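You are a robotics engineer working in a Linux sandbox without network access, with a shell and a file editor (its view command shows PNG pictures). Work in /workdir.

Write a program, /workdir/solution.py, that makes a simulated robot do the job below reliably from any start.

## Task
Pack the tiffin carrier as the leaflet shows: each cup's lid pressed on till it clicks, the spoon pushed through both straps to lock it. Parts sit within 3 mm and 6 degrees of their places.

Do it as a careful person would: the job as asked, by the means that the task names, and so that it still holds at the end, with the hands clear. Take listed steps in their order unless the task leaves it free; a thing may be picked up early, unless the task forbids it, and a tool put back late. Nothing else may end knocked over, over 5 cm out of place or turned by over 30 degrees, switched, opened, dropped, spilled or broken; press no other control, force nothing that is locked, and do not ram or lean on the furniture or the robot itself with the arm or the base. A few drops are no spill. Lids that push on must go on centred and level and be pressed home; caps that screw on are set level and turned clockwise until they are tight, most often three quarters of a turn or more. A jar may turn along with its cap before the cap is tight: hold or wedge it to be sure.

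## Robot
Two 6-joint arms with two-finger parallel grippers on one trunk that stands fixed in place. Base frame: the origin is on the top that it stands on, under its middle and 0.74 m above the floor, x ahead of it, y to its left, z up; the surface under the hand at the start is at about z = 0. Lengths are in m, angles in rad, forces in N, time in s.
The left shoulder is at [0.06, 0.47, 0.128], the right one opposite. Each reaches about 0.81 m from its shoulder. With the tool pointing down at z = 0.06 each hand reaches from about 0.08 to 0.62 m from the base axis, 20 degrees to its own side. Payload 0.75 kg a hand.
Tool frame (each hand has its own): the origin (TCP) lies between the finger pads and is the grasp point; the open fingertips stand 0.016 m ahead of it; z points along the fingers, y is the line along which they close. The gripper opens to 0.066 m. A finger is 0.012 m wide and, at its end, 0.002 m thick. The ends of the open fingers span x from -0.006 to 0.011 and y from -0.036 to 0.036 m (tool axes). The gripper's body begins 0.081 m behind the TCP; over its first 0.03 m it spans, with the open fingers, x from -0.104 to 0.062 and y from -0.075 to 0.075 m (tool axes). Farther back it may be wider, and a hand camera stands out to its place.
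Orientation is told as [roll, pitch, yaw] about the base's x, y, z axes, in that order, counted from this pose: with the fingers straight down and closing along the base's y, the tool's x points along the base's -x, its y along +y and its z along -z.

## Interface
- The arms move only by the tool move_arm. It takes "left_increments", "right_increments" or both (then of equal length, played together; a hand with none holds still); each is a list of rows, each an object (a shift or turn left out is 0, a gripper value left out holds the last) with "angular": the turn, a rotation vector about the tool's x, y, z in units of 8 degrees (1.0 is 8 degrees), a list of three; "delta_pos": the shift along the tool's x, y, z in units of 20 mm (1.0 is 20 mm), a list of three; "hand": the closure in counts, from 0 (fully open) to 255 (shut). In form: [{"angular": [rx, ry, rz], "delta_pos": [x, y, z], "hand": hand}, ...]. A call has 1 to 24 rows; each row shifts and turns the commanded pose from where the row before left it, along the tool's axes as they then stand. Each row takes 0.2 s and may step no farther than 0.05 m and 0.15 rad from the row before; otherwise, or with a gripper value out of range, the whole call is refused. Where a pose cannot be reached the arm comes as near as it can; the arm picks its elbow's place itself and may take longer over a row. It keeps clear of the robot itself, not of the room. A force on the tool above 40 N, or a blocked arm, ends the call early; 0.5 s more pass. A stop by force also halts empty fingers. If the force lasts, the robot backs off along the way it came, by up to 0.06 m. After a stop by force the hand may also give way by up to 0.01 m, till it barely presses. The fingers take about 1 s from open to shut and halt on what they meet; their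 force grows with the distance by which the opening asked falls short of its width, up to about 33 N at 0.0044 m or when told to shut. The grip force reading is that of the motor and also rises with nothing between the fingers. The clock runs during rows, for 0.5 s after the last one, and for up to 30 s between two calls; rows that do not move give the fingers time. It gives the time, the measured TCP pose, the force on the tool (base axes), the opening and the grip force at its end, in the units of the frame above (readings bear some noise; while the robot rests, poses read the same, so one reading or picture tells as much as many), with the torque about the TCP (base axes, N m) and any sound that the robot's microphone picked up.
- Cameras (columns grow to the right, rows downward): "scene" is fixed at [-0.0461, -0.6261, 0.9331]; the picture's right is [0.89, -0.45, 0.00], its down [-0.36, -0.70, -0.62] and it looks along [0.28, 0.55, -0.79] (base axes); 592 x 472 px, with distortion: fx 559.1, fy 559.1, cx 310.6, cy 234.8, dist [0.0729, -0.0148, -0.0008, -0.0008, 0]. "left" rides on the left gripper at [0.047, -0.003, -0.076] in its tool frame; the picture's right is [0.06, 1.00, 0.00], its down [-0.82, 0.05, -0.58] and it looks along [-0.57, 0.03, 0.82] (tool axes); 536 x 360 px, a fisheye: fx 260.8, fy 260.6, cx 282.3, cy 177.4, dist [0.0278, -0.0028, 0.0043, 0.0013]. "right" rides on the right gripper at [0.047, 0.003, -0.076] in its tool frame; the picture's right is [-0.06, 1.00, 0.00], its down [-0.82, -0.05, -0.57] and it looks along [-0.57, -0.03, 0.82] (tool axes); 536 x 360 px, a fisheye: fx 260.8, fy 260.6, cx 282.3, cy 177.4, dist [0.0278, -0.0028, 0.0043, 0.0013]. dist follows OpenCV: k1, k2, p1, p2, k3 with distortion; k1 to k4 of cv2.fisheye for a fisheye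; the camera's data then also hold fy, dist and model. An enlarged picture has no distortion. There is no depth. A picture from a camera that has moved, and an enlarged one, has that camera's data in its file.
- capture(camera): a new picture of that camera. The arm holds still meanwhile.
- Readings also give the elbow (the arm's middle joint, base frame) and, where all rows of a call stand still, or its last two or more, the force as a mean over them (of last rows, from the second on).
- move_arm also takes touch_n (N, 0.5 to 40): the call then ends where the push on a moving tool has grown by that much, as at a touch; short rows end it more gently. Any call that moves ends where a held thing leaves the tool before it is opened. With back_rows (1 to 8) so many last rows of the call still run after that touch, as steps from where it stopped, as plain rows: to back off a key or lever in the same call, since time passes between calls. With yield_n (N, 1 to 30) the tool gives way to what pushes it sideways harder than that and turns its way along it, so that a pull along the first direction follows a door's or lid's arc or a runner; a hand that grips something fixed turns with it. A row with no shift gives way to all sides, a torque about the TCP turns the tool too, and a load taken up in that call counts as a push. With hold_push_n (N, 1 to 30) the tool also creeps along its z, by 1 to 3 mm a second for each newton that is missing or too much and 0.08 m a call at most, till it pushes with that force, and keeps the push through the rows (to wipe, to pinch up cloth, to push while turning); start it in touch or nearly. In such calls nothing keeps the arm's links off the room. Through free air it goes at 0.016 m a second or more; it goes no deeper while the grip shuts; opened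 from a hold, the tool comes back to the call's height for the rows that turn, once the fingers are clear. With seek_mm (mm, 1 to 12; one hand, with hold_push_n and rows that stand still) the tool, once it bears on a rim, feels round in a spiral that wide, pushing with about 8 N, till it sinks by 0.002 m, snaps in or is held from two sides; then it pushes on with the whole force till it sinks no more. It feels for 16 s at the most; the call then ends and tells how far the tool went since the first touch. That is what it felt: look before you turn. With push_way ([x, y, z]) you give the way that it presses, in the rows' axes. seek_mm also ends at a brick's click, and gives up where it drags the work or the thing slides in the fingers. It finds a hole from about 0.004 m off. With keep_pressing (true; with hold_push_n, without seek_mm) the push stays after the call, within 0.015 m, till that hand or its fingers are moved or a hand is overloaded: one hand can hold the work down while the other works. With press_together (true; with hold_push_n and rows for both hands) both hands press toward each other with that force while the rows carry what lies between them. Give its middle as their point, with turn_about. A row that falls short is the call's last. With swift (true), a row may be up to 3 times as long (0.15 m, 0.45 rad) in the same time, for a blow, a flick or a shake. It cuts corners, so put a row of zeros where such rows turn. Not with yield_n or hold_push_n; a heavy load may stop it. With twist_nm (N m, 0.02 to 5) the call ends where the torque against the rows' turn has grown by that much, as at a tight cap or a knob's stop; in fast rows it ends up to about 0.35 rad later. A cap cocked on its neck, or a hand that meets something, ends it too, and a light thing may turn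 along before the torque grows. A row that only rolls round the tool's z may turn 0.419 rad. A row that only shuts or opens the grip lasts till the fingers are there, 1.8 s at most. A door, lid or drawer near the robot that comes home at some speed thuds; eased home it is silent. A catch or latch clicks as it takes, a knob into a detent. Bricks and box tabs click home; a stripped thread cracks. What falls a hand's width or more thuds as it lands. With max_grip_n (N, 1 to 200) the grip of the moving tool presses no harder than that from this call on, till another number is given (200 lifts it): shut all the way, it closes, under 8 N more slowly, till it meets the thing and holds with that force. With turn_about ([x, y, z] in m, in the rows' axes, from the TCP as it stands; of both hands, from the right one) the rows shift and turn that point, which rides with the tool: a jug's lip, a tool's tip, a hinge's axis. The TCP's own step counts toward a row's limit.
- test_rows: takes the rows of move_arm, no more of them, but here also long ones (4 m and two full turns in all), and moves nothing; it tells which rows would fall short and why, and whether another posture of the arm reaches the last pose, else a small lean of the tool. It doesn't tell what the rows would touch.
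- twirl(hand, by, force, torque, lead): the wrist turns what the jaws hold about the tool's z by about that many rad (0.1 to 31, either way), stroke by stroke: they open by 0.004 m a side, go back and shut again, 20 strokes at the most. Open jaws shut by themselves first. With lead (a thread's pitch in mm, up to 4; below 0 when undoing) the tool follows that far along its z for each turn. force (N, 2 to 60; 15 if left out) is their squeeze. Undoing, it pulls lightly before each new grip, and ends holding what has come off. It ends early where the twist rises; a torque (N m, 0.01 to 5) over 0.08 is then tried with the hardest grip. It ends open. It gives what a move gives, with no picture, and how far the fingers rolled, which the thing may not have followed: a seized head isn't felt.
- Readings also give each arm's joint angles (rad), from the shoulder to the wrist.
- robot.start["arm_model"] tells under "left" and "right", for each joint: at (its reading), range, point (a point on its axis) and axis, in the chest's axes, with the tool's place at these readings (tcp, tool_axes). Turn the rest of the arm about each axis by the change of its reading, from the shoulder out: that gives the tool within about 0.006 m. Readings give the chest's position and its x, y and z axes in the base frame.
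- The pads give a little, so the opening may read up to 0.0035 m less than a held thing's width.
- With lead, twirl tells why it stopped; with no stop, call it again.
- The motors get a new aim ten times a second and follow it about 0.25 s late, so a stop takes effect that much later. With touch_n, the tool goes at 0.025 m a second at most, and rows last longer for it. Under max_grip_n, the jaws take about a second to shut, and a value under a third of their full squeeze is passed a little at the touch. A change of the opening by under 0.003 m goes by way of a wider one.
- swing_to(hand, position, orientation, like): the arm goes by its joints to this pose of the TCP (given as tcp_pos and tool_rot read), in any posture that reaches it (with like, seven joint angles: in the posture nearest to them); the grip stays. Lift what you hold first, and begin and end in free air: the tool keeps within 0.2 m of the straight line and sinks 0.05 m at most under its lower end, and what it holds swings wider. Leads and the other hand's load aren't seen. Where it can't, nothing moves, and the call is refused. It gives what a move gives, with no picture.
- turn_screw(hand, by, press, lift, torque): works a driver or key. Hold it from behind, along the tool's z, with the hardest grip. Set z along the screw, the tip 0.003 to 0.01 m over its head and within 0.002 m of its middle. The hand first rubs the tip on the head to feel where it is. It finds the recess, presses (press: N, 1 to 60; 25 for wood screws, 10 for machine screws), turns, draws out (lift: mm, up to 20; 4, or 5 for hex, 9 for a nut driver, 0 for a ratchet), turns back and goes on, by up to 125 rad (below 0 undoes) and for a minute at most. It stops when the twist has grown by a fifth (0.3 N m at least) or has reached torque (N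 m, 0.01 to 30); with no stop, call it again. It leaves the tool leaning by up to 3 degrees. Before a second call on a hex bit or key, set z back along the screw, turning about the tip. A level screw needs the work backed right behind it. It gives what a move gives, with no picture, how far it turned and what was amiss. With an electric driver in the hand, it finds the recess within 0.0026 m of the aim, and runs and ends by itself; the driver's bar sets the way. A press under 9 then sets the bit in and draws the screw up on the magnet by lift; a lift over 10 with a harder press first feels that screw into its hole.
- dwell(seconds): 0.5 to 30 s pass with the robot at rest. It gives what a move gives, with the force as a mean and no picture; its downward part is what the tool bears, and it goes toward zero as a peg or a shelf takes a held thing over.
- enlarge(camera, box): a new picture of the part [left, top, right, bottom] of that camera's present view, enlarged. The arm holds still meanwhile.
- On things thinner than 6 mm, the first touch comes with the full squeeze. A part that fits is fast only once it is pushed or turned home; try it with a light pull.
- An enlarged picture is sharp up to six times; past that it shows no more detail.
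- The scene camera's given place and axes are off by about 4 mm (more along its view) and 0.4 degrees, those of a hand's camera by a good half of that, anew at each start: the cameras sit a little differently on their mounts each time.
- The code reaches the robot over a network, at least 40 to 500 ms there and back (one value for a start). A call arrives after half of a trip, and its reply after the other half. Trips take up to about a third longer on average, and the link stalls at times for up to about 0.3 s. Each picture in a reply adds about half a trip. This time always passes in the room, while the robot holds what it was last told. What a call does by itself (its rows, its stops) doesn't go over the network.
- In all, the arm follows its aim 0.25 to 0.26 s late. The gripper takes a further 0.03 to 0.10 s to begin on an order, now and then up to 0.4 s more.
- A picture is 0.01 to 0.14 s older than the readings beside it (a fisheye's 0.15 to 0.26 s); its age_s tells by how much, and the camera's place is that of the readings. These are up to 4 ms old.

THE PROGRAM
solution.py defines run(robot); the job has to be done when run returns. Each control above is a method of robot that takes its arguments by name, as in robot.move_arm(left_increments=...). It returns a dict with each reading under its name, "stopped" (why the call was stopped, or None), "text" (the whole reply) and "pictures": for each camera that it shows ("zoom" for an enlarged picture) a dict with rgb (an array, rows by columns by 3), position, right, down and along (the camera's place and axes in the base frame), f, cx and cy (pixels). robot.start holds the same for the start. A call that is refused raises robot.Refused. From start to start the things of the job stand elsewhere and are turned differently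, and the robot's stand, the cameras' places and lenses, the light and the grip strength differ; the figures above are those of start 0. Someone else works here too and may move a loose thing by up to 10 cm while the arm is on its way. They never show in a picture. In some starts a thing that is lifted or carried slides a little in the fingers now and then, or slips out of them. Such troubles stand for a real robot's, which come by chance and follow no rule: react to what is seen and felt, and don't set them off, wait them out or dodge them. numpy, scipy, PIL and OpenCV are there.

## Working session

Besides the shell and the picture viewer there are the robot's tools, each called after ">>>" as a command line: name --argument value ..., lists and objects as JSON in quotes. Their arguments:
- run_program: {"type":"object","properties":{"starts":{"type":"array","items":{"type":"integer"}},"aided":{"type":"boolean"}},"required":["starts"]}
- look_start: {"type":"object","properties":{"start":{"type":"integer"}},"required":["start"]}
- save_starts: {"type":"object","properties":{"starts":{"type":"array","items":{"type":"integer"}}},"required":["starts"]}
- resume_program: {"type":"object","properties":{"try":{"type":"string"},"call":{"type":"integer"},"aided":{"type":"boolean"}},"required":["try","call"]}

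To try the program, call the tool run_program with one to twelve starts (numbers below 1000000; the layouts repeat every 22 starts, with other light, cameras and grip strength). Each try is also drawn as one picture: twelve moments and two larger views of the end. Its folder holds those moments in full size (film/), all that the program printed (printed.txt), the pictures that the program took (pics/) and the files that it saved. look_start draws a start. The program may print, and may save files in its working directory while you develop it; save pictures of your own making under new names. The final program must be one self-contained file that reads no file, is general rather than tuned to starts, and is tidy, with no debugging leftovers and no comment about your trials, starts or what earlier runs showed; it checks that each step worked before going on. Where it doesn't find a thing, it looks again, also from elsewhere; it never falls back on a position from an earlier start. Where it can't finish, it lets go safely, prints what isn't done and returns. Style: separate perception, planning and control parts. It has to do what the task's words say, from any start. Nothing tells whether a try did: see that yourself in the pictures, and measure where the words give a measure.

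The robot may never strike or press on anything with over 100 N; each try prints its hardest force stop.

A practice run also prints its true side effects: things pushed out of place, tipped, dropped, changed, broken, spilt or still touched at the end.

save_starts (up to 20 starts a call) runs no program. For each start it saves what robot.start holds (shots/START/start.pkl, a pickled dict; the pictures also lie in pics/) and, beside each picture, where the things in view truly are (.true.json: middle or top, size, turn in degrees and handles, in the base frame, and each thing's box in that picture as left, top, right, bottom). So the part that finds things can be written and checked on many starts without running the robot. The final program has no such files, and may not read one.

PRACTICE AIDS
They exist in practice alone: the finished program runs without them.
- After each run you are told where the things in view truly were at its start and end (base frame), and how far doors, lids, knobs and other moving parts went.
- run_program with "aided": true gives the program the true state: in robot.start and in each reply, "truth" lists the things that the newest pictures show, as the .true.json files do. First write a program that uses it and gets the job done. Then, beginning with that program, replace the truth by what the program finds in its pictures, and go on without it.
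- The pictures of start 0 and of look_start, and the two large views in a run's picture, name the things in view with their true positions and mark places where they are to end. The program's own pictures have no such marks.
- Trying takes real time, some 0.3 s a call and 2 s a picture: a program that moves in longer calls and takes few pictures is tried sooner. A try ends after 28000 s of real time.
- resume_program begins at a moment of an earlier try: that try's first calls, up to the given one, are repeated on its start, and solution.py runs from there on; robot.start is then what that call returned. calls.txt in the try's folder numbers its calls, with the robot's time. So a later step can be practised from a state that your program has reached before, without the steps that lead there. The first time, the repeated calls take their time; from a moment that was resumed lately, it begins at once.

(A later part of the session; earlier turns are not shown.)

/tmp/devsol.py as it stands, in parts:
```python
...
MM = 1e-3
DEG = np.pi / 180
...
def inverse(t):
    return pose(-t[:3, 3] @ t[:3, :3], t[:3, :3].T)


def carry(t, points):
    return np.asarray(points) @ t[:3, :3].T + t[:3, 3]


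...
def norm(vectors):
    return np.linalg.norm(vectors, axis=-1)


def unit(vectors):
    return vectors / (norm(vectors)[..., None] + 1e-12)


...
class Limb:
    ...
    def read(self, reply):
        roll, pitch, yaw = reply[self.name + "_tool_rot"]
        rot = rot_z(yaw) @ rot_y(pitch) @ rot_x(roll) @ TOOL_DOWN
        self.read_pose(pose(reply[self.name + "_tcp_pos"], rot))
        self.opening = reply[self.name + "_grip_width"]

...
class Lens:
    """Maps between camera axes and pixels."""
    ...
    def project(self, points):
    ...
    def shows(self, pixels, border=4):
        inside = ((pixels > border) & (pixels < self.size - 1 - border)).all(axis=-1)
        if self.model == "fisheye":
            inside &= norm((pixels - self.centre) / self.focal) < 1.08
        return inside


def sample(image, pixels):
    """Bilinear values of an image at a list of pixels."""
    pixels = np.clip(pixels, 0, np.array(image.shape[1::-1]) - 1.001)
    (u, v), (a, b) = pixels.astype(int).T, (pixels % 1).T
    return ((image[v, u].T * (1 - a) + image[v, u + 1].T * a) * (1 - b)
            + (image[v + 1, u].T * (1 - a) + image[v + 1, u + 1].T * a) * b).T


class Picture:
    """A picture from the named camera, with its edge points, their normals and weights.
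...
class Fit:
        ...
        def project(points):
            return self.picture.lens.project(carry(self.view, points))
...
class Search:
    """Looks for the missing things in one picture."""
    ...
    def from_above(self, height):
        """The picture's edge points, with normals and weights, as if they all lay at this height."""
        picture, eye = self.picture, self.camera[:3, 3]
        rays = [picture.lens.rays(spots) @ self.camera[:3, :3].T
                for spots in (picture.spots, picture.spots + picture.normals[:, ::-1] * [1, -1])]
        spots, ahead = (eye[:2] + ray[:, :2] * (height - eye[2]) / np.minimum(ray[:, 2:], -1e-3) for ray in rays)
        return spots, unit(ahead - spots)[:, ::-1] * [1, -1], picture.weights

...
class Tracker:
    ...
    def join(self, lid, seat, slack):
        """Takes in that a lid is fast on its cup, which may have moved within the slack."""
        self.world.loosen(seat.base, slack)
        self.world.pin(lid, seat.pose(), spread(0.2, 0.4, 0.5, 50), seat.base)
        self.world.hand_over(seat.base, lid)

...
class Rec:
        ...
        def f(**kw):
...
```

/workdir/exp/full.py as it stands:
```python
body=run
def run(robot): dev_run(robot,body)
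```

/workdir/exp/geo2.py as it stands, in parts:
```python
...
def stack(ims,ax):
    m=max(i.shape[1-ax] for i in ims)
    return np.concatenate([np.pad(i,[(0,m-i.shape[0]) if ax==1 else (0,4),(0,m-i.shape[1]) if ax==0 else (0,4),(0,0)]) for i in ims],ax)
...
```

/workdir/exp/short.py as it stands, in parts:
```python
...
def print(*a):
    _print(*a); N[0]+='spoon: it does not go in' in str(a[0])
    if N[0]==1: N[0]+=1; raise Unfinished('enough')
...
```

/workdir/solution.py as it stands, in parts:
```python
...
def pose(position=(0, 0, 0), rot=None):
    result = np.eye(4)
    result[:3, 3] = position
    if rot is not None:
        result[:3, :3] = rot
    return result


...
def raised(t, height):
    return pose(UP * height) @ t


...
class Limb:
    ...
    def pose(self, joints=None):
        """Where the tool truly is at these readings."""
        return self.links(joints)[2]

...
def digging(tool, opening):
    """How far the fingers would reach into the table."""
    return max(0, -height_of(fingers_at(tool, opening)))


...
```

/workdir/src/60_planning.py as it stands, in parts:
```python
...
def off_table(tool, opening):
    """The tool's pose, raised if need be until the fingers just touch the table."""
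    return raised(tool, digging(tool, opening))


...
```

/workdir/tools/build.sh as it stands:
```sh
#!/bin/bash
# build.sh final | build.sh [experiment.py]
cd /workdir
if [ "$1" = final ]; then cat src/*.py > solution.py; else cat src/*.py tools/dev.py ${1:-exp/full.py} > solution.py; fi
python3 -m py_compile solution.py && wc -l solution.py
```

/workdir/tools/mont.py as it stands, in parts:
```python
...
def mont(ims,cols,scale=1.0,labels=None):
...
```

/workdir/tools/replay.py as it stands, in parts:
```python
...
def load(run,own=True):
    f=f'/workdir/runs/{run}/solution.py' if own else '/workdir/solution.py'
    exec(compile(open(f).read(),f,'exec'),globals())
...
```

View /tmp/a.png

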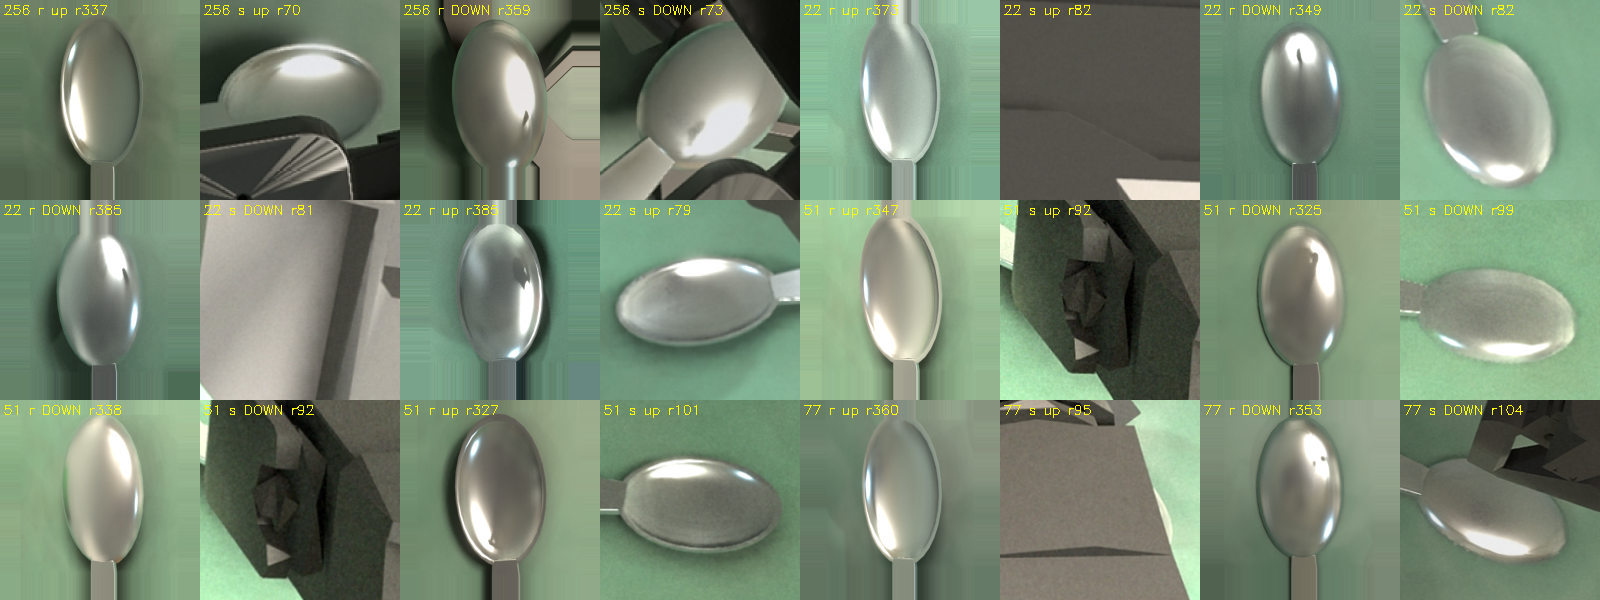

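```bash
cd /workdir; export OMP_NUM_THREADS=1 OPENBLAS_NUM_THREADS=1; cat > exp/b2.py <<'E'
exec(open('/tmp/devsol.py').read())
data=[d for d in pickle.load(open('/tmp/bowls.pkl','rb')) if d['cam']!='scene']
def shrink(t,k):
    return {**t,'rgb':cv2.resize(t['rgb'],None,fx=k,fy=k,interpolation=cv2.INTER_AREA),'f':t['f']*k,'cx':t['cx']*k,'cy':t['cy']*k}
def share(d,k,wmin,lo,hi):
    p=Picture(shrink(d['pic'],k),d['cam']); S=Search.__new__(Search); S.picture=p; S.camera=inverse(d['T'])@d['C']
    spots,normals,w=S.from_above(0); u=(spots-[.0962,0])/[.0233,.0162]; out=unit(u/[.0233,.0162])
    keep=(abs(norm(u)-.95)<.2)&(abs((normals*out).sum(1))>.97)&(w>wmin)
    spots,out=spots[keep],out[keep]; sector=(np.arctan2(*u[keep].T)/(5*DEG)//1).astype(int)
    twin=np.isfinite(cKDTree(spots).query(spots-out*(lo+hi)/2*MM,distance_upper_bound=(hi-lo)/2*MM)[0])
    return len(set(sector[twin]))/max(1,len(set(sector))),len(set(sector))
for cfg in [(1,0,1,2.2),(1,.9,1,2.2),(.5,0,1,2.2),(.5,.9,1,2.2),(.5,.9,1,1.8),(.33,.9,1,2),(.33,0,1,2)]:
    r=[(share(d,*cfg),d['down']) for d in data]
    print(cfg,'up',sorted(round(s[0]*100) for s,dn in r if not dn),'down',sorted(round(s[0]*100) for s,dn in r if dn)[-12:],'sectors',min(s[1] for s,_ in r))
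E
python3 exp/b2.py
```

```text
(1, 0, 1, 2.2) up [81, 82, 83, 84, 85, 85, 90, 90, 94, 96, 97, 99, 99, 99, 100, 100] down [99, 99, 99, 99, 99, 99, 99, 100, 100, 100, 100, 100] sectors 46
(1, 0.9, 1, 2.2) up [57, 67, 73, 76, 76, 76, 77, 78, 80, 82, 86, 86, 88, 89, 91, 100] down [84, 86, 86, 86, 88, 88, 89, 90, 92, 93, 96, 96] sectors 34
(0.5, 0, 1, 2.2) up [74, 76, 82, 82, 82, 85, 85, 86, 87, 87, 89, 90, 90, 91, 93, 94] down [90, 90, 90, 92, 92, 92, 92, 93, 93, 93, 95, 97] sectors 40
(0.5, 0.9, 1, 2.2) up [55, 66, 74, 75, 77, 77, 79, 80, 81, 83, 86, 88, 88, 88, 89, 89] down [78, 80, 81, 81, 82, 83, 83, 83, 86, 86, 87, 88] sectors 35
(0.5, 0.9, 1, 1.8) up [51, 61, 71, 74, 74, 75, 76, 77, 78, 80, 80, 86, 88, 88, 89, 89] down [72, 73, 73, 74, 75, 76, 76, 77, 81, 81, 81, 85] sectors 35
(0.33, 0.9, 1, 2) up [46, 52, 55, 61, 63, 63, 65, 67, 68, 70, 70, 72, 73, 75, 81, 84] down [66, 67, 68, 68, 69, 70, 72, 73, 73, 74, 76, 83] sectors 34
(0.33, 0, 1, 2) up [55, 58, 69, 70, 70, 71, 71, 73, 74, 74, 76, 77, 79, 85, 87, 89] down [76, 76, 76, 77, 79, 79, 80, 83, 85, 86, 88, 91] sectors 37
```

```bash
cd /workdir; cmp solution.py /tmp/sol_039.py; export OMP_NUM_THREADS=1 OPENBLAS_NUM_THREADS=1; cat > exp/b3.py <<'E'
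exec(open('/tmp/devsol.py').read())
import sys; sys.path.insert(0,'tools'); from mont import mont
data=[d for d in pickle.load(open('/tmp/bowls.pkl','rb')) if d['cam']!='scene']
def strip(d):
    lens=Lens(d['pic']); a=np.r_[np.arange(30,150,.5),np.arange(210,330,.5)][:,None]*DEG; o=np.arange(-6,3.5,.1)
    pts=np.stack([96.2+(23.3+o)*np.cos(a),(16.2+o)*np.sin(a),0*a*o],-1)*MM
    px=lens.project(carry(inverse(d['C'])@d['T'],pts))
    return sample(d['pic']['rgb'],px.reshape(-1,2)).reshape(len(a),len(o),3).astype(np.float32),lens.shows(px).all(1)
def sharp(s,sg,al):
    s=np.log(s+10)
    return norm(cv2.GaussianBlur(s,(0,0),sg,sigmaY=al)-cv2.GaussianBlur(s,(0,0),1.6*sg,sigmaY=al))
S=[strip(d) for d in data]
def score(s,ok,sg,al,q):
    l=np.log(s+10); g=norm(np.diff(cv2.GaussianBlur(l,(0,0),sg,sigmaY=al),axis=1)).astype(np.float32)
    h=cv2.morphologyEx(g,cv2.MORPH_TOPHAT,np.ones((1,7)))[ok]
    far=cv2.dilate(h,np.ones((1,11)))
    return np.percentile(np.minimum(h[:,:-16],far[:,16:]).max(1),q)*1e3
for cfg in [(.7,4,50),(1,4,50),(1,8,50),(1,8,30),(1,8,70),(.7,12,50)]:
    r=[(score(*s,*cfg),d['down']) for s,d in zip(S,data)]
    print(cfg,'up',sorted(round(s) for s,dn in r if not dn),'down',sorted(round(s) for s,dn in r if dn)[-14:])
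ims=[];names=[]
for k,(d,(s,ok)) in list(enumerate(zip(data,S)))[:26:2]:
    ims.append(np.clip(s[...,::-1]*min(2.5,230/np.percentile(s,98)),0,255).astype(np.uint8)); names.append('D' if d['down'] else 'u')
cv2.imwrite('/tmp/a.png',mont(ims,13,1,names))
E
python3 exp/b3.py
```

```text
(0.7, 4, 50) up [42, 51, 56, 65, 67, 68, 83, 91, 99, 105, 125, 127, 131, 140, 182, 214] down [26, 27, 29, 31, 32, 32, 32, 32, 54, 59, 63, 68, 74, 86]
(1, 4, 50) up [34, 39, 49, 55, 57, 59, 71, 79, 85, 89, 99, 105, 105, 105, 144, 157] down [22, 24, 27, 27, 28, 29, 29, 29, 45, 53, 56, 61, 75, 75]
(1, 8, 50) up [34, 39, 49, 56, 60, 62, 64, 80, 81, 83, 100, 103, 104, 106, 143, 148] down [21, 24, 25, 26, 26, 26, 27, 29, 38, 46, 52, 53, 69, 74]
(1, 8, 30) up [23, 24, 29, 34, 35, 40, 40, 42, 43, 52, 61, 61, 66, 72, 90, 108] down [14, 15, 16, 16, 17, 17, 18, 18, 19, 21, 28, 28, 32, 59]
(1, 8, 70) up [47, 56, 77, 81, 85, 94, 97, 113, 118, 120, 131, 141, 142, 150, 165, 190] down [37, 37, 38, 39, 39, 43, 44, 46, 47, 68, 71, 72, 85, 86]
(0.7, 12, 50) up [43, 47, 57, 63, 64, 69, 70, 87, 90, 91, 103, 118, 128, 133, 165, 180] down [22, 25, 26, 27, 27, 28, 30, 30, 35, 50, 52, 53, 75, 77]
```

View /tmp/a.png

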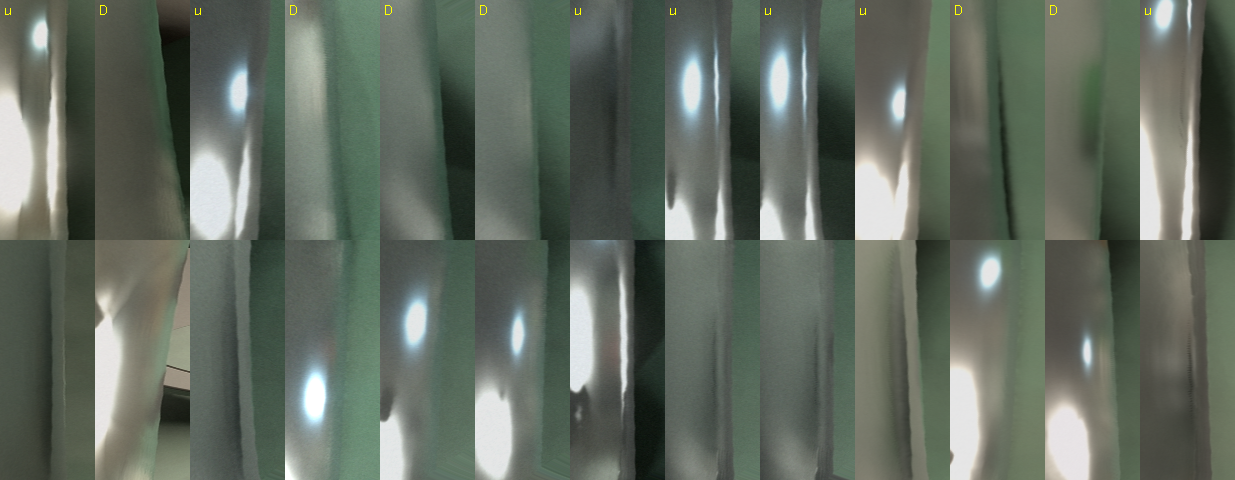

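```bash
cd /workdir; export OMP_NUM_THREADS=1 OPENBLAS_NUM_THREADS=1; rm -rf /tmp/src_flip; cp -r src /tmp/src_flip; cp /tmp/src_039/*.py src/; python3 - <<'E'
import sys; sys.path.insert(0,'tools'); from sub import sub
sub('60','''def gap_to_base(limb, palm):''','''def off_table(tool, opening):
    """The tool's pose, raised if need be until the fingers just touch the table."""
    return raised(tool, digging(tool, opening))


def gap_to_base(limb, palm):''')
sub('80','return raised(tool, digging(tool, grasp.width)) @ pose(','return off_table(tool, grasp.width) @ pose(')
sub('80','''            return seat.pose(station) @ pose(seat.tight * shift * MM) @ inverse(thing.local)
''','''            return off_table(seat.pose(station) @ pose(seat.tight * shift * MM) @ inverse(thing.local), limb.opening)
'''.replace("return off_table(seat.pose(station) @ pose(seat.tight * shift * MM) @ inverse(thing.local), limb.opening)","place = seat.pose(station) @ pose(seat.tight * shift * MM)\n            return off_table(place @ inverse(thing.local), limb.opening)"))
sub('80','''        arm, goal = self.arm, seat.pose() @ inverse(thing.local)
''','''        arm, goal = self.arm, off_table(seat.pose() @ inverse(thing.local), self.limb.opening)
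''')
E
bash tools/build.sh; timeout 100 python3 tools/fake.py 14 3 2>&1 | tail -6 | cut -c1-200; bash tools/build.sh final; diff /tmp/sol_039.py solution.py; awk 'length>116' solution.py | wc -l; cp solution.py /tmp/sol_041.py
```

```text
2486 solution.py
2399 solution.py
1690a1691,1695
> def off_table(tool, opening):
>     """The tool's pose, raised if need be until the fingers just touch the table."""
>     return raised(tool, digging(tool, opening))
> 
> 
2149c2154
<             return raised(tool, digging(tool, grasp.width)) @ pose(height * unit(tool[2, :3] * [1, 0, 1]))
---
>             return off_table(tool, grasp.width) @ pose(height * unit(tool[2, :3] * [1, 0, 1]))
2222c2227,2228
<             return seat.pose(station) @ pose(seat.tight * shift * MM) @ inverse(thing.local)
---
>             place = seat.pose(station) @ pose(seat.tight * shift * MM)
>             return off_table(place @ inverse(thing.local), limb.opening)
2261c2267
<         arm, goal = self.arm, seat.pose() @ inverse(thing.local)
---
>         arm, goal = self.arm, off_table(seat.pose() @ inverse(thing.local), self.limb.opening)
0
```

>>> run_program --starts '[241,242,243,244,247,249,250,251,253,270,278,283]'

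```text
start 241: the program ran to its end; ended at 1174 s after 876 calls; force stops 0; side effects: none; picture: runs/041_start241/film.png
truly, at the start (base frame, m): tiffin frame middle [0.18, 0.315, 0.102], turned -177.0 degrees; rice tier middle [0.327, 0.548, 0.031], turned -108.0 degrees; empty tier middle [0.501, 0.441, 0.031], turned 94.0 degrees; pickle cup middle [0.341, 0.362, 0.016], turned 162.0 degrees; pickle cup middle [0.41, 0.107, 0.016], turned -135.0 degrees; pickle cup middle [0.33, 0.231, 0.016], turned -167.0 degrees; empty tier middle [0.569, 0.705, 0.031], turned 119.0 degrees; chutney cup middle [0.418, 0.017, 0.016], turned -3.0 degrees; chutney cup middle [0.212, 0.136, 0.016], turned 177.0 degrees; chutney cup middle [0.424, 0.258, 0.016], turned -145.0 degrees; tiffin cover middle [0.365, 0.779, 0.025], turned 28.0 degrees; locking spoon middle [0.5, 0.048, 0.013], turned -90.0 degrees; cup lid middle [0.119, 0.057, 0.01], turned -178.0 degrees; cup lid middle [0.286, 0.044, 0.01], turned -125.0 degrees; cup lid middle [0.547, 0.232, 0.01], turned 157.0 degrees; cup lid middle [0.415, -0.079, 0.01], turned -160.0 degrees
truly, at the end (base frame, m): tiffin frame middle [0.18, 0.315, 0.102], turned -177.0 degrees; rice tier middle [0.18, 0.315, 0.036], turned -177.0 degrees; empty tier middle [0.181, 0.315, 0.092], turned -177.0 degrees; empty tier middle [0.18, 0.315, 0.148], turned -177.0 degrees; tiffin cover middle [0.18, 0.315, 0.21], turned 3.0 degrees; locking spoon middle [0.5, 0.048, 0.013], turned -90.0 degrees; cup lid middle [0.207, 0.333, 0.16], turned -116.0 degrees; cup lid middle [0.182, 0.282, 0.16], turned 145.0 degrees; parts board middle [0.33, -0.825, 0.008], turned -90.0 degrees; outer burner cap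 middle [0.367, -0.825, 0.023], turned -90.0 degrees
cover: the arm stopped in row 15 (left hand): the held thing left the tool; the commanded pose is now the measured one
cover: it has slipped out of the fingers
Not finished: the cover is nowhere to be seen. Not packed: cover, spoon.

start 242: the program ran to its end; ended at 1026 s after 998 calls; force stops 0; side effects: none; picture: runs/041_start242/film.png
truly, at the start (base frame, m): tiffin frame middle [0.367, 0.162, 0.102], turned -167.0 degrees; rice tier middle [0.141, 0.313, 0.031], turned -17.0 degrees; empty tier middle [0.326, 0.339, 0.031], turned -1.0 degrees; pickle cup middle [0.153, 0.007, 0.016], turned 91.0 degrees; pickle cup middle [0.082, -0.138, 0.016], turned -6.0 degrees; pickle cup middle [0.146, 0.118, 0.016], turned 99.0 degrees; empty tier middle [0.541, 0.535, 0.031], turned -83.0 degrees; chutney cup middle [0.437, 0.024, 0.016], turned -26.0 degrees; chutney cup middle [0.344, -0.158, 0.016], turned 4.0 degrees; chutney cup middle [0.408, -0.066, 0.016], turned -105.0 degrees; tiffin cover middle [0.317, 0.519, 0.025], turned -70.0 degrees; locking spoon middle [0.5, -0.152, 0.013], turned -90.0 degrees; cup lid middle [0.101, -0.257, 0.01], turned -63.0 degrees; cup lid middle [0.19, -0.112, 0.01], turned 3.0 degrees; cup lid middle [0.6, -0.248, 0.01], turned 70.0 degrees; cup lid middle [0.238, 0.009, 0.01], turned -177.0 degrees
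truly, at the end (base frame, m): tiffin frame middle [0.369, 0.128, 0.102], turned 106.0 degrees; rice tier middle [0.333, 0.122, 0.042], turned 41.0 degrees; empty tier middle [0.326, 0.339, 0.031], turned -1.0 degrees; pickle cup middle [0.153, 0.007, 0.016], turned 91.0 degrees; pickle cup middle [0.082, -0.138, 0.016], turned -6.0 degrees; pickle cup middle [0.146, 0.118, 0.016], turned 99.0 degrees; empty tier middle [0.541, 0.535, 0.031], turned -83.0 degrees; chutney cup middle [0.437, 0.024, 0.016], turned -26.0 degrees; chutney cup middle [0.344, -0.158, 0.016], turned 4.0 degrees; chutney cup middle [0.408, -0.066, 0.016], turned -105.0 degrees; tiffin cover middle [0.317, 0.519, 0.025], turned -70.0 degrees; locking spoon middle [0.5, -0.152, 0.013], turned -90.0 degrees; cup lid middle [0.101, -0.257, 0.01], turned -63.0 degrees; cup lid middle [0.19, -0.112, 0.01], turned 3.0 degrees; cup lid middle [0.6, -0.248, 0.01], turned 70.0 degrees; cup lid middle [0.238, 0.009, 0.01], turned -177.0 degrees
rice tier: the frame has been moved
rice tier: it does not go in
rice tier: it does not go in
rice tier: it does not go in
rice tier: it does not go in
rice tier: it does not go in
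rice tier: its lugs are elsewhere than they seemed
rice tier: its lugs are elsewhere than they seemed
rice tier: it does not go in
rice tier: it does not go in
rice tier: it does not go in
rice tier: it does not go in
rice tier: it does not go in
rice tier: it does not go in
rice tier: it does not go in
rice tier: its lugs are elsewhere than they seemed
rice tier: it does not go in
Not finished: the rice tier could not be brought to its place. Not packed: rice tier, empty tier, pickle cup, pickle cup, pickle cup, lid, lid, lid, empty tier, chutney cup, chutney cup, chutney cup, lid, lid, lid, cover, spoon.

start 243: the program ran to its end; ended at 1829 s after 1401 calls; force stops 0; side effects: none; picture: runs/041_start243/film.png
truly, at the start (base frame, m): tiffin frame middle [0.363, 0.063, 0.102], turned -93.0 degrees; rice tier middle [0.089, 0.133, 0.031], turned 179.0 degrees; empty tier middle [0.383, 0.236, 0.031], turned -92.0 degrees; pickle cup middle [0.412, -0.071, 0.016], turned 112.0 degrees; pickle cup middle [0.271, -0.094, 0.016], turned -165.0 degrees; pickle cup middle [0.643, -0.293, 0.016], turned -34.0 degrees; empty tier middle [0.629, 0.401, 0.031], turned 155.0 degrees; chutney cup middle [0.23, 0.117, 0.016], turned 173.0 degrees; chutney cup middle [0.433, -0.172, 0.016], turned -175.0 degrees; chutney cup middle [0.516, 0.01, 0.016], turned 88.0 degrees; tiffin cover middle [0.164, 0.316, 0.025], turned 172.0 degrees; locking spoon middle [0.5, -0.253, 0.013], turned -90.0 degrees; cup lid middle [0.138, -0.23, 0.01], turned 130.0 degrees; cup lid middle [0.125, 0.011, 0.01], turned -156.0 degrees; cup lid middle [0.239, -0.248, 0.01], turned -88.0 degrees; cup lid middle [0.209, -0.374, 0.01], turned -105.0 degrees
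truly, at the end (base frame, m): tiffin frame middle [0.42, 0.079, 0.102], turned -120.0 degrees; rice tier middle [0.421, 0.08, 0.036], turned -119.0 degrees; empty tier middle [0.421, 0.078, 0.092], turned -120.0 degrees; empty tier middle [0.42, 0.079, 0.148], turned 61.0 degrees; tiffin cover middle [0.42, 0.077, 0.198], turned 60.0 degrees; locking spoon middle [0.435, 0.103, 0.182], turned 60.0 degrees; cooker leg middle [0.215, -0.622, 0.106], turned -90.0 degrees; pump plunger middle [0.215, -0.674, 0.046], turned -90.0 degrees; cooker tank middle [0.37, -0.84, 0.057], turned -90.0 degrees; cooker leg middle [0.215, -0.57, 0.106], turned -90.0 degrees; priming dish middle [0.367, -1.037, 0.015], turned -90.0 degrees
rice tier: it does not go in

start 244: the program ran to its end; ended at 1374 s after 1007 calls; force stops 0; side effects: none; picture: runs/041_start244/film.png
truly, at the start (base frame, m): tiffin frame middle [0.374, 0.15, 0.102], turned -99.0 degrees; rice tier middle [0.186, 0.136, 0.031], turned 177.0 degrees; empty tier middle [0.201, 0.314, 0.031], turned 90.0 degrees; pickle cup middle [0.147, -0.279, 0.016], turned -21.0 degrees; pickle cup middle [0.416, 0.302, 0.016], turned -134.0 degrees; pickle cup middle [0.385, -0.032, 0.016], turned -52.0 degrees; empty tier middle [0.624, 0.493, 0.031], turned 112.0 degrees; chutney cup middle [0.116, -0.029, 0.016], turned -91.0 degrees; chutney cup middle [0.089, -0.129, 0.016], turned -175.0 degrees; chutney cup middle [0.515, 0.157, 0.016], turned -12.0 degrees; tiffin cover middle [0.269, 0.534, 0.025], turned -74.0 degrees; locking spoon middle [0.51, -0.151, 0.013], turned -97.0 degrees; cup lid middle [0.177, -0.139, 0.01], turned -95.0 degrees; cup lid middle [0.256, -0.205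, 0.01], turned -94.0 degrees; cup lid middle [0.339, -0.204, 0.01], turned -82.0 degrees; cup lid middle [0.283, 0.014, 0.01], turned -144.0 degrees
truly, at the end (base frame, m): tiffin frame middle [0.372, 0.149, 0.102], turned -97.0 degrees; rice tier middle [0.372, 0.149, 0.036], turned 83.0 degrees; empty tier middle [0.372, 0.148, 0.092], turned -97.0 degrees; empty tier middle [0.373, 0.147, 0.148], turned 83.0 degrees; tiffin cover middle [0.373, 0.148, 0.198], turned 83.0 degrees; locking spoon middle [0.375, 0.177, 0.182], turned 83.0 degrees; cooker tank middle [0.37, -0.74, 0.057], turned -90.0 degrees; cooker leg middle [0.22, -0.527, 0.106], turned -101.0 degrees; priming dish middle [0.367, -0.937, 0.015], turned -90.0 degrees; parts board middle [0.33, -1.025, 0.008], turned -90.0 degrees

start 247: the program ran to its end; ended at 1458 s after 1081 calls; force stops 0; side effects: none; picture: runs/041_start247/film.png
truly, at the start (base frame, m): tiffin frame middle [0.375, 0.106, 0.102], turned -97.0 degrees; rice tier middle [0.167, 0.317, 0.031], turned -114.0 degrees; empty tier middle [0.382, 0.304, 0.031], turned -17.0 degrees; pickle cup middle [0.206, 0.104, 0.016], turned -53.0 degrees; pickle cup middle [0.106, 0.115, 0.016], turned -103.0 degrees; pickle cup middle [0.534, 0.104, 0.016], turned -138.0 degrees; empty tier middle [0.51, 0.534, 0.031], turned -2.0 degrees; chutney cup middle [0.136, -0.109, 0.016], turned 62.0 degrees; chutney cup middle [0.327, -0.078, 0.016], turned -171.0 degrees; chutney cup middle [0.536, -0.026, 0.016], turned -84.0 degrees; tiffin cover middle [0.246, 0.609, 0.025], turned 139.0 degrees; locking spoon middle [0.478, -0.214, 0.013], turned -104.0 degrees; cup lid middle [0.238, -0.147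, 0.01], turned 97.0 degrees; cup lid middle [0.242, -0.001, 0.01], turned 79.0 degrees; cup lid middle [0.632, -0.122, 0.01], turned -93.0 degrees; cup lid middle [0.325, -0.2, 0.01], turned -98.0 degrees
truly, at the end (base frame, m): tiffin frame middle [0.376, 0.106, 0.102], turned -98.0 degrees; rice tier middle [0.377, 0.105, 0.036], turned 82.0 degrees; empty tier middle [0.377, 0.106, 0.092], turned 82.0 degrees; empty tier middle [0.376, 0.106, 0.148], turned -97.0 degrees; tiffin cover middle [0.376, 0.105, 0.198], turned 82.0 degrees; locking spoon middle [0.38, 0.134, 0.182], turned 83.0 degrees; cooker tank middle [0.37, -0.74, 0.057], turned -90.0 degrees; cooker leg middle [0.211, -0.526, 0.106], turned -101.0 degrees; priming dish middle [0.367, -0.937, 0.015], turned -90.0 degrees; parts board middle [0.33, -1.025, 0.008], turned -90.0 degrees; pump plunger middle [0.215, -0.574, 0.046], turned -91.0 degrees; outer burner cap middle [0.367, -1.025, 0.023], turned -90.0 degrees
pickle cup: the arm stopped in row 9 (left hand): the held thing left the tool; the commanded pose is now the measured one
pickle cup: it has slipped out of the fingers

start 249: the program ran to its end; ended at 1627 s after 1105 calls; force stops 0; side effects: none; picture: runs/041_start249/film.png
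truly, at the start (base frame, m): tiffin frame middle [0.381, 0.107, 0.102], turned -112.0 degrees; rice tier middle [0.104, 0.302, 0.031], turned 168.0 degrees; empty tier middle [0.369, 0.338, 0.031], turned -72.0 degrees; pickle cup middle [0.199, 0.156, 0.016], turned 38.0 degrees; pickle cup middle [0.166, 0.064, 0.016], turned 95.0 degrees; pickle cup middle [0.542, 0.073, 0.016], turned 135.0 degrees; empty tier middle [0.538, 0.558, 0.031], turned -92.0 degrees; chutney cup middle [0.303, -0.158, 0.016], turned -92.0 degrees; chutney cup middle [0.089, -0.033, 0.016], turned 6.0 degrees; chutney cup middle [0.604, -0.23, 0.016], turned 118.0 degrees; tiffin cover middle [0.269, 0.555, 0.025], turned 155.0 degrees; locking spoon middle [0.521, -0.132, 0.013], turned -94.0 degrees; cup lid middle [0.191, -0.195, 0.01], turned -2.0 degrees; cup lid middle [0.401, -0.201, 0.01], turned -92.0 degrees; cup lid middle [0.444, -0.043, 0.01], turned 177.0 degrees; cup lid middle [0.376, -0.287, 0.01], turned -29.0 degrees
truly, at the end (base frame, m): tiffin frame middle [0.38, 0.107, 0.102], turned -112.0 degrees; rice tier middle [0.381, 0.107, 0.036], turned 68.0 degrees; empty tier middle [0.381, 0.106, 0.092], turned -112.0 degrees; empty tier middle [0.38, 0.106, 0.148], turned -112.0 degrees; tiffin cover middle [0.38, 0.107, 0.198], turned 68.0 degrees; locking spoon middle [0.392, 0.133, 0.182], turned 68.0 degrees; priming dish middle [0.367, -0.937, 0.015], turned -90.0 degrees; cooker tank middle [0.37, -0.74, 0.057], turned -90.0 degrees; parts board middle [0.33, -1.025, 0.008], turned -90.0 degrees; cooker leg middle [0.217, -0.527, 0.106], turned -101.0 degrees; pump plunger middle [0.216, -0.575, 0.046], turned -90.0 degrees; outer burner cap middle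 [0.367, -1.025, 0.023], turned -90.0 degrees
empty tier: it has slipped out of the fingers
empty tier: the arm stopped in row 1 (left hand): the held thing left the tool; the commanded pose is now the measured one
empty tier: its lugs are elsewhere than they seemed
empty tier: its lugs are elsewhere than they seemed

start 250: the program ran to its end; ended at 919 s after 744 calls; force stops 0; side effects: none; picture: runs/041_start250/film.png
truly, at the start (base frame, m): tiffin frame middle [0.383, 0.27, 0.102], turned -53.0 degrees; rice tier middle [0.256, 0.53, 0.031], turned 52.0 degrees; empty tier middle [0.441, 0.478, 0.031], turned -97.0 degrees; pickle cup middle [0.162, 0.343, 0.016], turned -113.0 degrees; pickle cup middle [0.528, 0.171, 0.016], turned -102.0 degrees; pickle cup middle [0.361, 0.086, 0.016], turned -174.0 degrees; empty tier middle [0.545, 0.723, 0.031], turned 79.0 degrees; chutney cup middle [0.009, 0.109, 0.016], turned 2.0 degrees; chutney cup middle [0.11, 0.227, 0.016], turned 6.0 degrees; chutney cup middle [0.56, 0.269, 0.016], turned -72.0 degrees; tiffin cover middle [0.192, 0.768, 0.025], turned -17.0 degrees; locking spoon middle [0.5, -0.002, 0.013], turned -90.0 degrees; cup lid middle [0.327, -0.05, 0.01], turned -68.0 degrees; cup lid middle [0.414, -0.081, 0.01], turned -20.0 degrees; cup lid middle [0.567, 0.016, 0.01], turned -90.0 degrees; cup lid middle [0.231, -0.092, 0.01], turned 144.0 degrees
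truly, at the end (base frame, m): tiffin frame middle [0.383, 0.27, 0.102], turned -53.0 degrees; rice tier middle [0.383, 0.27, 0.036], turned -53.0 degrees; empty tier middle [0.383, 0.269, 0.092], turned 127.0 degrees; empty tier middle [0.383, 0.27, 0.148], turned 128.0 degrees; chutney cup middle [0.009, 0.109, 0.016], turned 2.0 degrees; chutney cup middle [0.412, 0.257, 0.139], turned 105.0 degrees; chutney cup middle [0.357, 0.251, 0.139], turned -154.0 degrees; tiffin cover middle [0.192, 0.768, 0.025], turned -17.0 degrees; locking spoon middle [0.5, -0.002, 0.013], turned -90.0 degrees; cup lid middle [0.414, -0.081, 0.01], turned -20.0 degrees; cup lid middle [0.231, -0.092, 0.01], turned 144.0 degrees; cup lid middle [0.675, -0.042, 0.01], turned -63.0 degrees; parts board middle [0.33, -0.875, 0.008], turned -90.0 degrees; outer burner cap middle [0.367, -0.875, 0.023], turned -90.0 degrees; priming dish middle [0.367, -0.787, 0.015], turned -90.0 degrees
Not finished: the chutney cup is nowhere to be seen. Not packed: chutney cup, lid, lid, lid, cover, spoon.

start 251: the simulator could not run this start; take another

start 253: the program ran to its end; ended at 945 s after 690 calls; force stops 0; side effects: none; picture: runs/041_start253/film.png
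truly, at the start (base frame, m): tiffin frame middle [0.429, 0.28, 0.102], turned 20.0 degrees; rice tier middle [0.258, 0.454, 0.031], turned 177.0 degrees; empty tier middle [0.431, 0.513, 0.031], turned -99.0 degrees; pickle cup middle [0.263, 0.308, 0.016], turned -65.0 degrees; pickle cup middle [0.242, 0.159, 0.016], turned -145.0 degrees; pickle cup middle [0.692, 0.025, 0.016], turned -35.0 degrees; empty tier middle [0.508, 0.746, 0.031], turned -145.0 degrees; chutney cup middle [0.248, 0.058, 0.016], turned -91.0 degrees; chutney cup middle [0.181, 0.304, 0.016], turned 95.0 degrees; chutney cup middle [0.103, 0.031, 0.016], turned -153.0 degrees; tiffin cover middle [0.317, 0.72, 0.025], turned 81.0 degrees; locking spoon middle [0.505, 0.0, 0.013], turned -92.0 degrees; cup lid middle [0.237, -0.025, 0.01], turned 180.0 degrees; cup lid middle [0.169, -0.108, 0.01], turned -60.0 degrees; cup lid middle [0.357, 0.101, 0.01], turned 79.0 degrees; cup lid middle [0.365, 0.015, 0.01], turned -9.0 degrees
truly, at the end (base frame, m): tiffin frame middle [0.43, 0.28, 0.102], turned 18.0 degrees; rice tier middle [0.429, 0.28, 0.036], turned -162.0 degrees; empty tier middle [0.429, 0.279, 0.092], turned -162.0 degrees; empty tier middle [0.43, 0.28, 0.148], turned 18.0 degrees; chutney cup middle [0.124, 0.001, 0.026], turned -113.0 degrees; chutney cup middle [0.443, 0.249, 0.139], turned 131.0 degrees; chutney cup middle [0.08, 0.029, 0.016], turned -160.0 degrees; tiffin cover middle [0.317, 0.72, 0.025], turned 81.0 degrees; locking spoon middle [0.17, 0.041, 0.002], turned 60.0 degrees; cup lid middle [0.169, -0.108, 0.01], turned -60.0 degrees; cup lid middle [0.305, -0.156, 0.01], turned -106.0 degrees; cup lid middle [0.441, -0.114, 0.01], turned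 -92.0 degrees; parts board middle [0.33, -0.875, 0.008], turned -90.0 degrees; outer burner cap middle [0.367, -0.875, 0.023], turned -90.0 degrees; priming dish middle [0.367, -0.787, 0.015], turned -90.0 degrees
pickle cup: the fingers missed it
pickle cup: it is not where it was
chutney cup: the arm stopped in row 9 (left hand): the held thing left the tool; the commanded pose is now the measured one
chutney cup: it has slipped out of the fingers
Not finished: the chutney cup is out of reach. Not packed: chutney cup, chutney cup, lid, lid, lid, cover, spoon.

start 270: the program ran to its end; ended at 1348 s after 942 calls; force stops 0; side effects: none; picture: runs/041_start270/film.png
truly, at the start (base frame, m): tiffin frame middle [0.186, 0.154, 0.102], turned 79.0 degrees; rice tier middle [0.187, 0.343, 0.031], turned 1.0 degrees; empty tier middle [0.369, 0.312, 0.031], turned 79.0 degrees; pickle cup middle [0.25, 0.02, 0.016], turned -88.0 degrees; pickle cup middle [0.437, 0.167, 0.016], turned 75.0 degrees; pickle cup middle [0.309, -0.143, 0.016], turned -69.0 degrees; empty tier middle [0.471, 0.537, 0.031], turned 171.0 degrees; chutney cup middle [0.221, -0.113, 0.016], turned 54.0 degrees; chutney cup middle [0.5, 0.063, 0.016], turned -49.0 degrees; chutney cup middle [0.454, -0.034, 0.016], turned 91.0 degrees; tiffin cover middle [0.253, 0.604, 0.025], turned 162.0 degrees; locking spoon middle [0.517, -0.154, 0.013], turned -92.0 degrees; cup lid middle [0.091, -0.138, 0.01], turned 76.0 degrees; cup lid middle [0.369, 0.069, 0.01], turned 34.0 degrees; cup lid middle [0.175, -0.213, 0.01], turned -67.0 degrees; cup lid middle [0.347, -0.241, 0.01], turned 115.0 degrees
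truly, at the end (base frame, m): tiffin frame middle [0.186, 0.154, 0.102], turned 79.0 degrees; rice tier middle [0.186, 0.155, 0.036], turned -101.0 degrees; empty tier middle [0.187, 0.155, 0.092], turned 79.0 degrees; empty tier middle [0.186, 0.154, 0.148], turned 79.0 degrees; tiffin cover middle [0.186, 0.154, 0.198], turned -101.0 degrees; locking spoon middle [0.191, 0.182, 0.182], turned 78.0 degrees; parts board middle [0.33, -1.025, 0.008], turned -90.0 degrees; priming dish middle [0.367, -0.937, 0.015], turned -90.0 degrees; cooker tank middle [0.37, -0.74, 0.057], turned -90.0 degrees
rice tier: its lugs are elsewhere than they seemed
empty tier: it is not where it was

start 278: the program ran to its end; ended at 1119 s after 897 calls; force stops 0; side effects: none; picture: runs/041_start278/film.png
truly, at the start (base frame, m): tiffin frame middle [0.374, 0.233, 0.102], turned -93.0 degrees; rice tier middle [0.177, 0.313, 0.031], turned 172.0 degrees; empty tier middle [0.412, 0.424, 0.031], turned -87.0 degrees; pickle cup middle [0.153, -0.002, 0.016], turned -128.0 degrees; pickle cup middle [0.41, 0.108, 0.016], turned -163.0 degrees; pickle cup middle [0.09, 0.151, 0.016], turned 51.0 degrees; empty tier middle [0.491, 0.688, 0.031], turned 29.0 degrees; chutney cup middle [0.239, 0.201, 0.016], turned 127.0 degrees; chutney cup middle [0.317, -0.003, 0.016], turned -91.0 degrees; chutney cup middle [0.278, 0.102, 0.016], turned 136.0 degrees; tiffin cover middle [0.204, 0.638, 0.025], turned 102.0 degrees; locking spoon middle [0.572, -0.052, 0.013], turned -57.0 degrees; cup lid middle [0.245, -0.084, 0.01], turned -90.0 degrees; cup lid middle [0.053, -0.09, 0.01], turned 15.0 degrees; cup lid middle [0.435, -0.024, 0.01], turned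 -26.0 degrees; cup lid middle [0.149, -0.154, 0.01], turned -60.0 degrees
truly, at the end (base frame, m): tiffin frame middle [0.374, 0.232, 0.102], turned -93.0 degrees; rice tier middle [0.375, 0.233, 0.036], turned 87.0 degrees; empty tier middle [0.375, 0.231, 0.092], turned -93.0 degrees; empty tier middle [0.375, 0.233, 0.148], turned -93.0 degrees; tiffin cover middle [0.375, 0.232, 0.198], turned 87.0 degrees; locking spoon middle [0.376, 0.262, 0.182], turned 87.0 degrees; parts board middle [0.33, -0.925, 0.008], turned -90.0 degrees; outer burner cap middle [0.367, -0.925, 0.023], turned -90.0 degrees; priming dish middle [0.367, -0.837, 0.015], turned -90.0 degrees; tiffin leaflet middle [0.673, 0.349, 0.133], turned -92.0 degrees

start 283: the program ran to its end; ended at 1712 s after 1032 calls; force stops 0; side effects: none; picture: runs/041_start283/film.png
truly, at the start (base frame, m): tiffin frame middle [0.368, 0.138, 0.102], turned 63.0 degrees; rice tier middle [0.171, 0.267, 0.031], turned 5.0 degrees; empty tier middle [0.39, 0.397, 0.031], turned -5.0 degrees; pickle cup middle [0.186, 0.037, 0.016], turned 167.0 degrees; pickle cup middle [0.521, 0.062, 0.016], turned -160.0 degrees; pickle cup middle [0.175, 0.129, 0.016], turned 45.0 degrees; empty tier middle [0.514, 0.605, 0.031], turned -57.0 degrees; chutney cup middle [0.249, -0.096, 0.016], turned -90.0 degrees; chutney cup middle [0.145, -0.072, 0.016], turned -11.0 degrees; chutney cup middle [0.442, -0.031, 0.016], turned 141.0 degrees; tiffin cover middle [0.283, 0.572, 0.025], turned -18.0 degrees; locking spoon middle [0.613, -0.112, 0.013], turned -62.0 degrees; cup lid middle [0.348, -0.11, 0.01], turned 64.0 degrees; cup lid middle [0.431, -0.132, 0.01], turned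 87.0 degrees; cup lid middle [0.199, -0.191, 0.01], turned 143.0 degrees; cup lid middle [0.08, -0.205, 0.01], turned -90.0 degrees
truly, at the end (base frame, m): tiffin frame middle [0.368, 0.138, 0.102], turned 63.0 degrees; rice tier middle [0.367, 0.138, 0.036], turned -117.0 degrees; empty tier middle [0.368, 0.139, 0.092], turned -117.0 degrees; empty tier middle [0.368, 0.14, 0.148], turned -117.0 degrees; tiffin cover middle [0.368, 0.139, 0.198], turned 63.0 degrees; locking spoon middle [0.38, 0.164, 0.182], turned 64.0 degrees; cooker tank middle [0.37, -0.74, 0.057], turned -90.0 degrees; priming dish middle [0.367, -0.937, 0.015], turned -90.0 degrees; parts board middle [0.33, -1.025, 0.008], turned -90.0 degrees; cooker leg middle [0.22, -0.526, 0.106], turned -90.0 degrees; pump plunger middle [0.216, -0.575, 0.046], turned -90.0 degrees; outer burner cap middle [0.367, -1.025, 0.023], turned -90.0 degrees
rice tier: its lugs are elsewhere than they seemed
rice tier: it has slipped out of the fingers
rice tier: the arm stopped in row 1 (left hand): the held thing left the tool; the commanded pose is now the measured one
rice tier: its lugs are elsewhere than they seemed
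```

```bash
cd /workdir; cat > /tmp/q.py <<'E'
import sys,glob,cv2,numpy as np
sys.path.insert(0,'tools'); from mont import mont
def pics(run):
    L=[l.split() for l in open(f'runs/{run}/calls.txt') if l.split()[0].isdigit()]
    files=sorted((f for f in glob.glob(f'runs/{run}/pics/*.png') if '/000_' not in f),key=lambda f:int(f.split('/')[-1].split('_')[0]))
    P=[int(l[0]) for l in L if l[-1] in('capture','enlarge')]
    return ''.join(l[-1][0] for l in L),dict(zip(P,files))
def g(f):
    im=cv2.resize(cv2.imread(f),(400,290),interpolation=cv2.INTER_AREA); return np.clip(im*min(2.5,220/np.percentile(im,98)),0,255).astype(np.uint8)
import re
ims=[];N=[]
for run,ks in (('041_start242',[0,2,4,6]),('041_start243',[2,4])):
    s,F=pics(run); print(run,s[:150]); w=[m.start()+2 for m in re.finditer('mce(?!e)',s)]
    for k in ks:
        for n in w[k],w[k]+1: ims.append(g(F[n])); N.append(run[-3:]+' %d'%n)
s,F=pics('041_start241'); print(s[-150:]); i=[m.start() for m in re.finditer('cmcm',s)][-1]
for n in [n for n in F if n>i+4][:6][2:]: ims.append(g(F[n])); N.append('241 %d'%n)
s,F=pics('041_start250'); print(s[-130:])
for n in [n for n in F if n>len(s)-125 and s[n-1]=='c'][-12:][1:4]: ims.append(g(F[n])); N.append('250 %d'%n)
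ims.append(g(sorted(glob.glob('runs/041_start250/film/*.png'))[-3])); N.append('250')
cv2.imwrite('/tmp/a.png',mont(ims,4,1,N))
E
python3 /tmp/q.py
```

```text
041_start242 smsmmeeeeeeeeesmcsmmcsmmsmmcemcmmmmcsmmecemcemmmmcemcemcemmmmcsmmecemcemcemcemcemcemcemcemcemmmcsmecemcemcemcemcemcemcemcemcemmmcsmecemcemcemcemcemcem
041_start243 smsmmeeeeeeeeesmcsmmcsmcsmsmmcemcmmmmcmsmecemcemcemcemcemmcemmmcemcemcemcemmmcemcemcemmcemcemmcemcemmcemmmmmmmcsmecemcemcemcemcemcemcemmmcemmmcemcemmm
mmcemmmmcemsmemmcmcmmmmcmsmmmmcesmmcesmeeeeeeeeesmcsmmmcsmcsmmceeeeeeeeesmceeeeeeeeesmmceeeeeeeeesmmcsmmcsmcsmmceeeeeeeeesmceeeeeeeeesmmceeeeeeeeesmsm
emcemcemcemmmmcesmeeeeeeeeesmmcsmmmcsmcsmmceeeeeeeeesmceeeeeeeeesmmceeeeeeeeesmmcsmmcsmcsmmceeeeeeeeesmceeeeeeeeesmmceeeeeeeeesmsm
```

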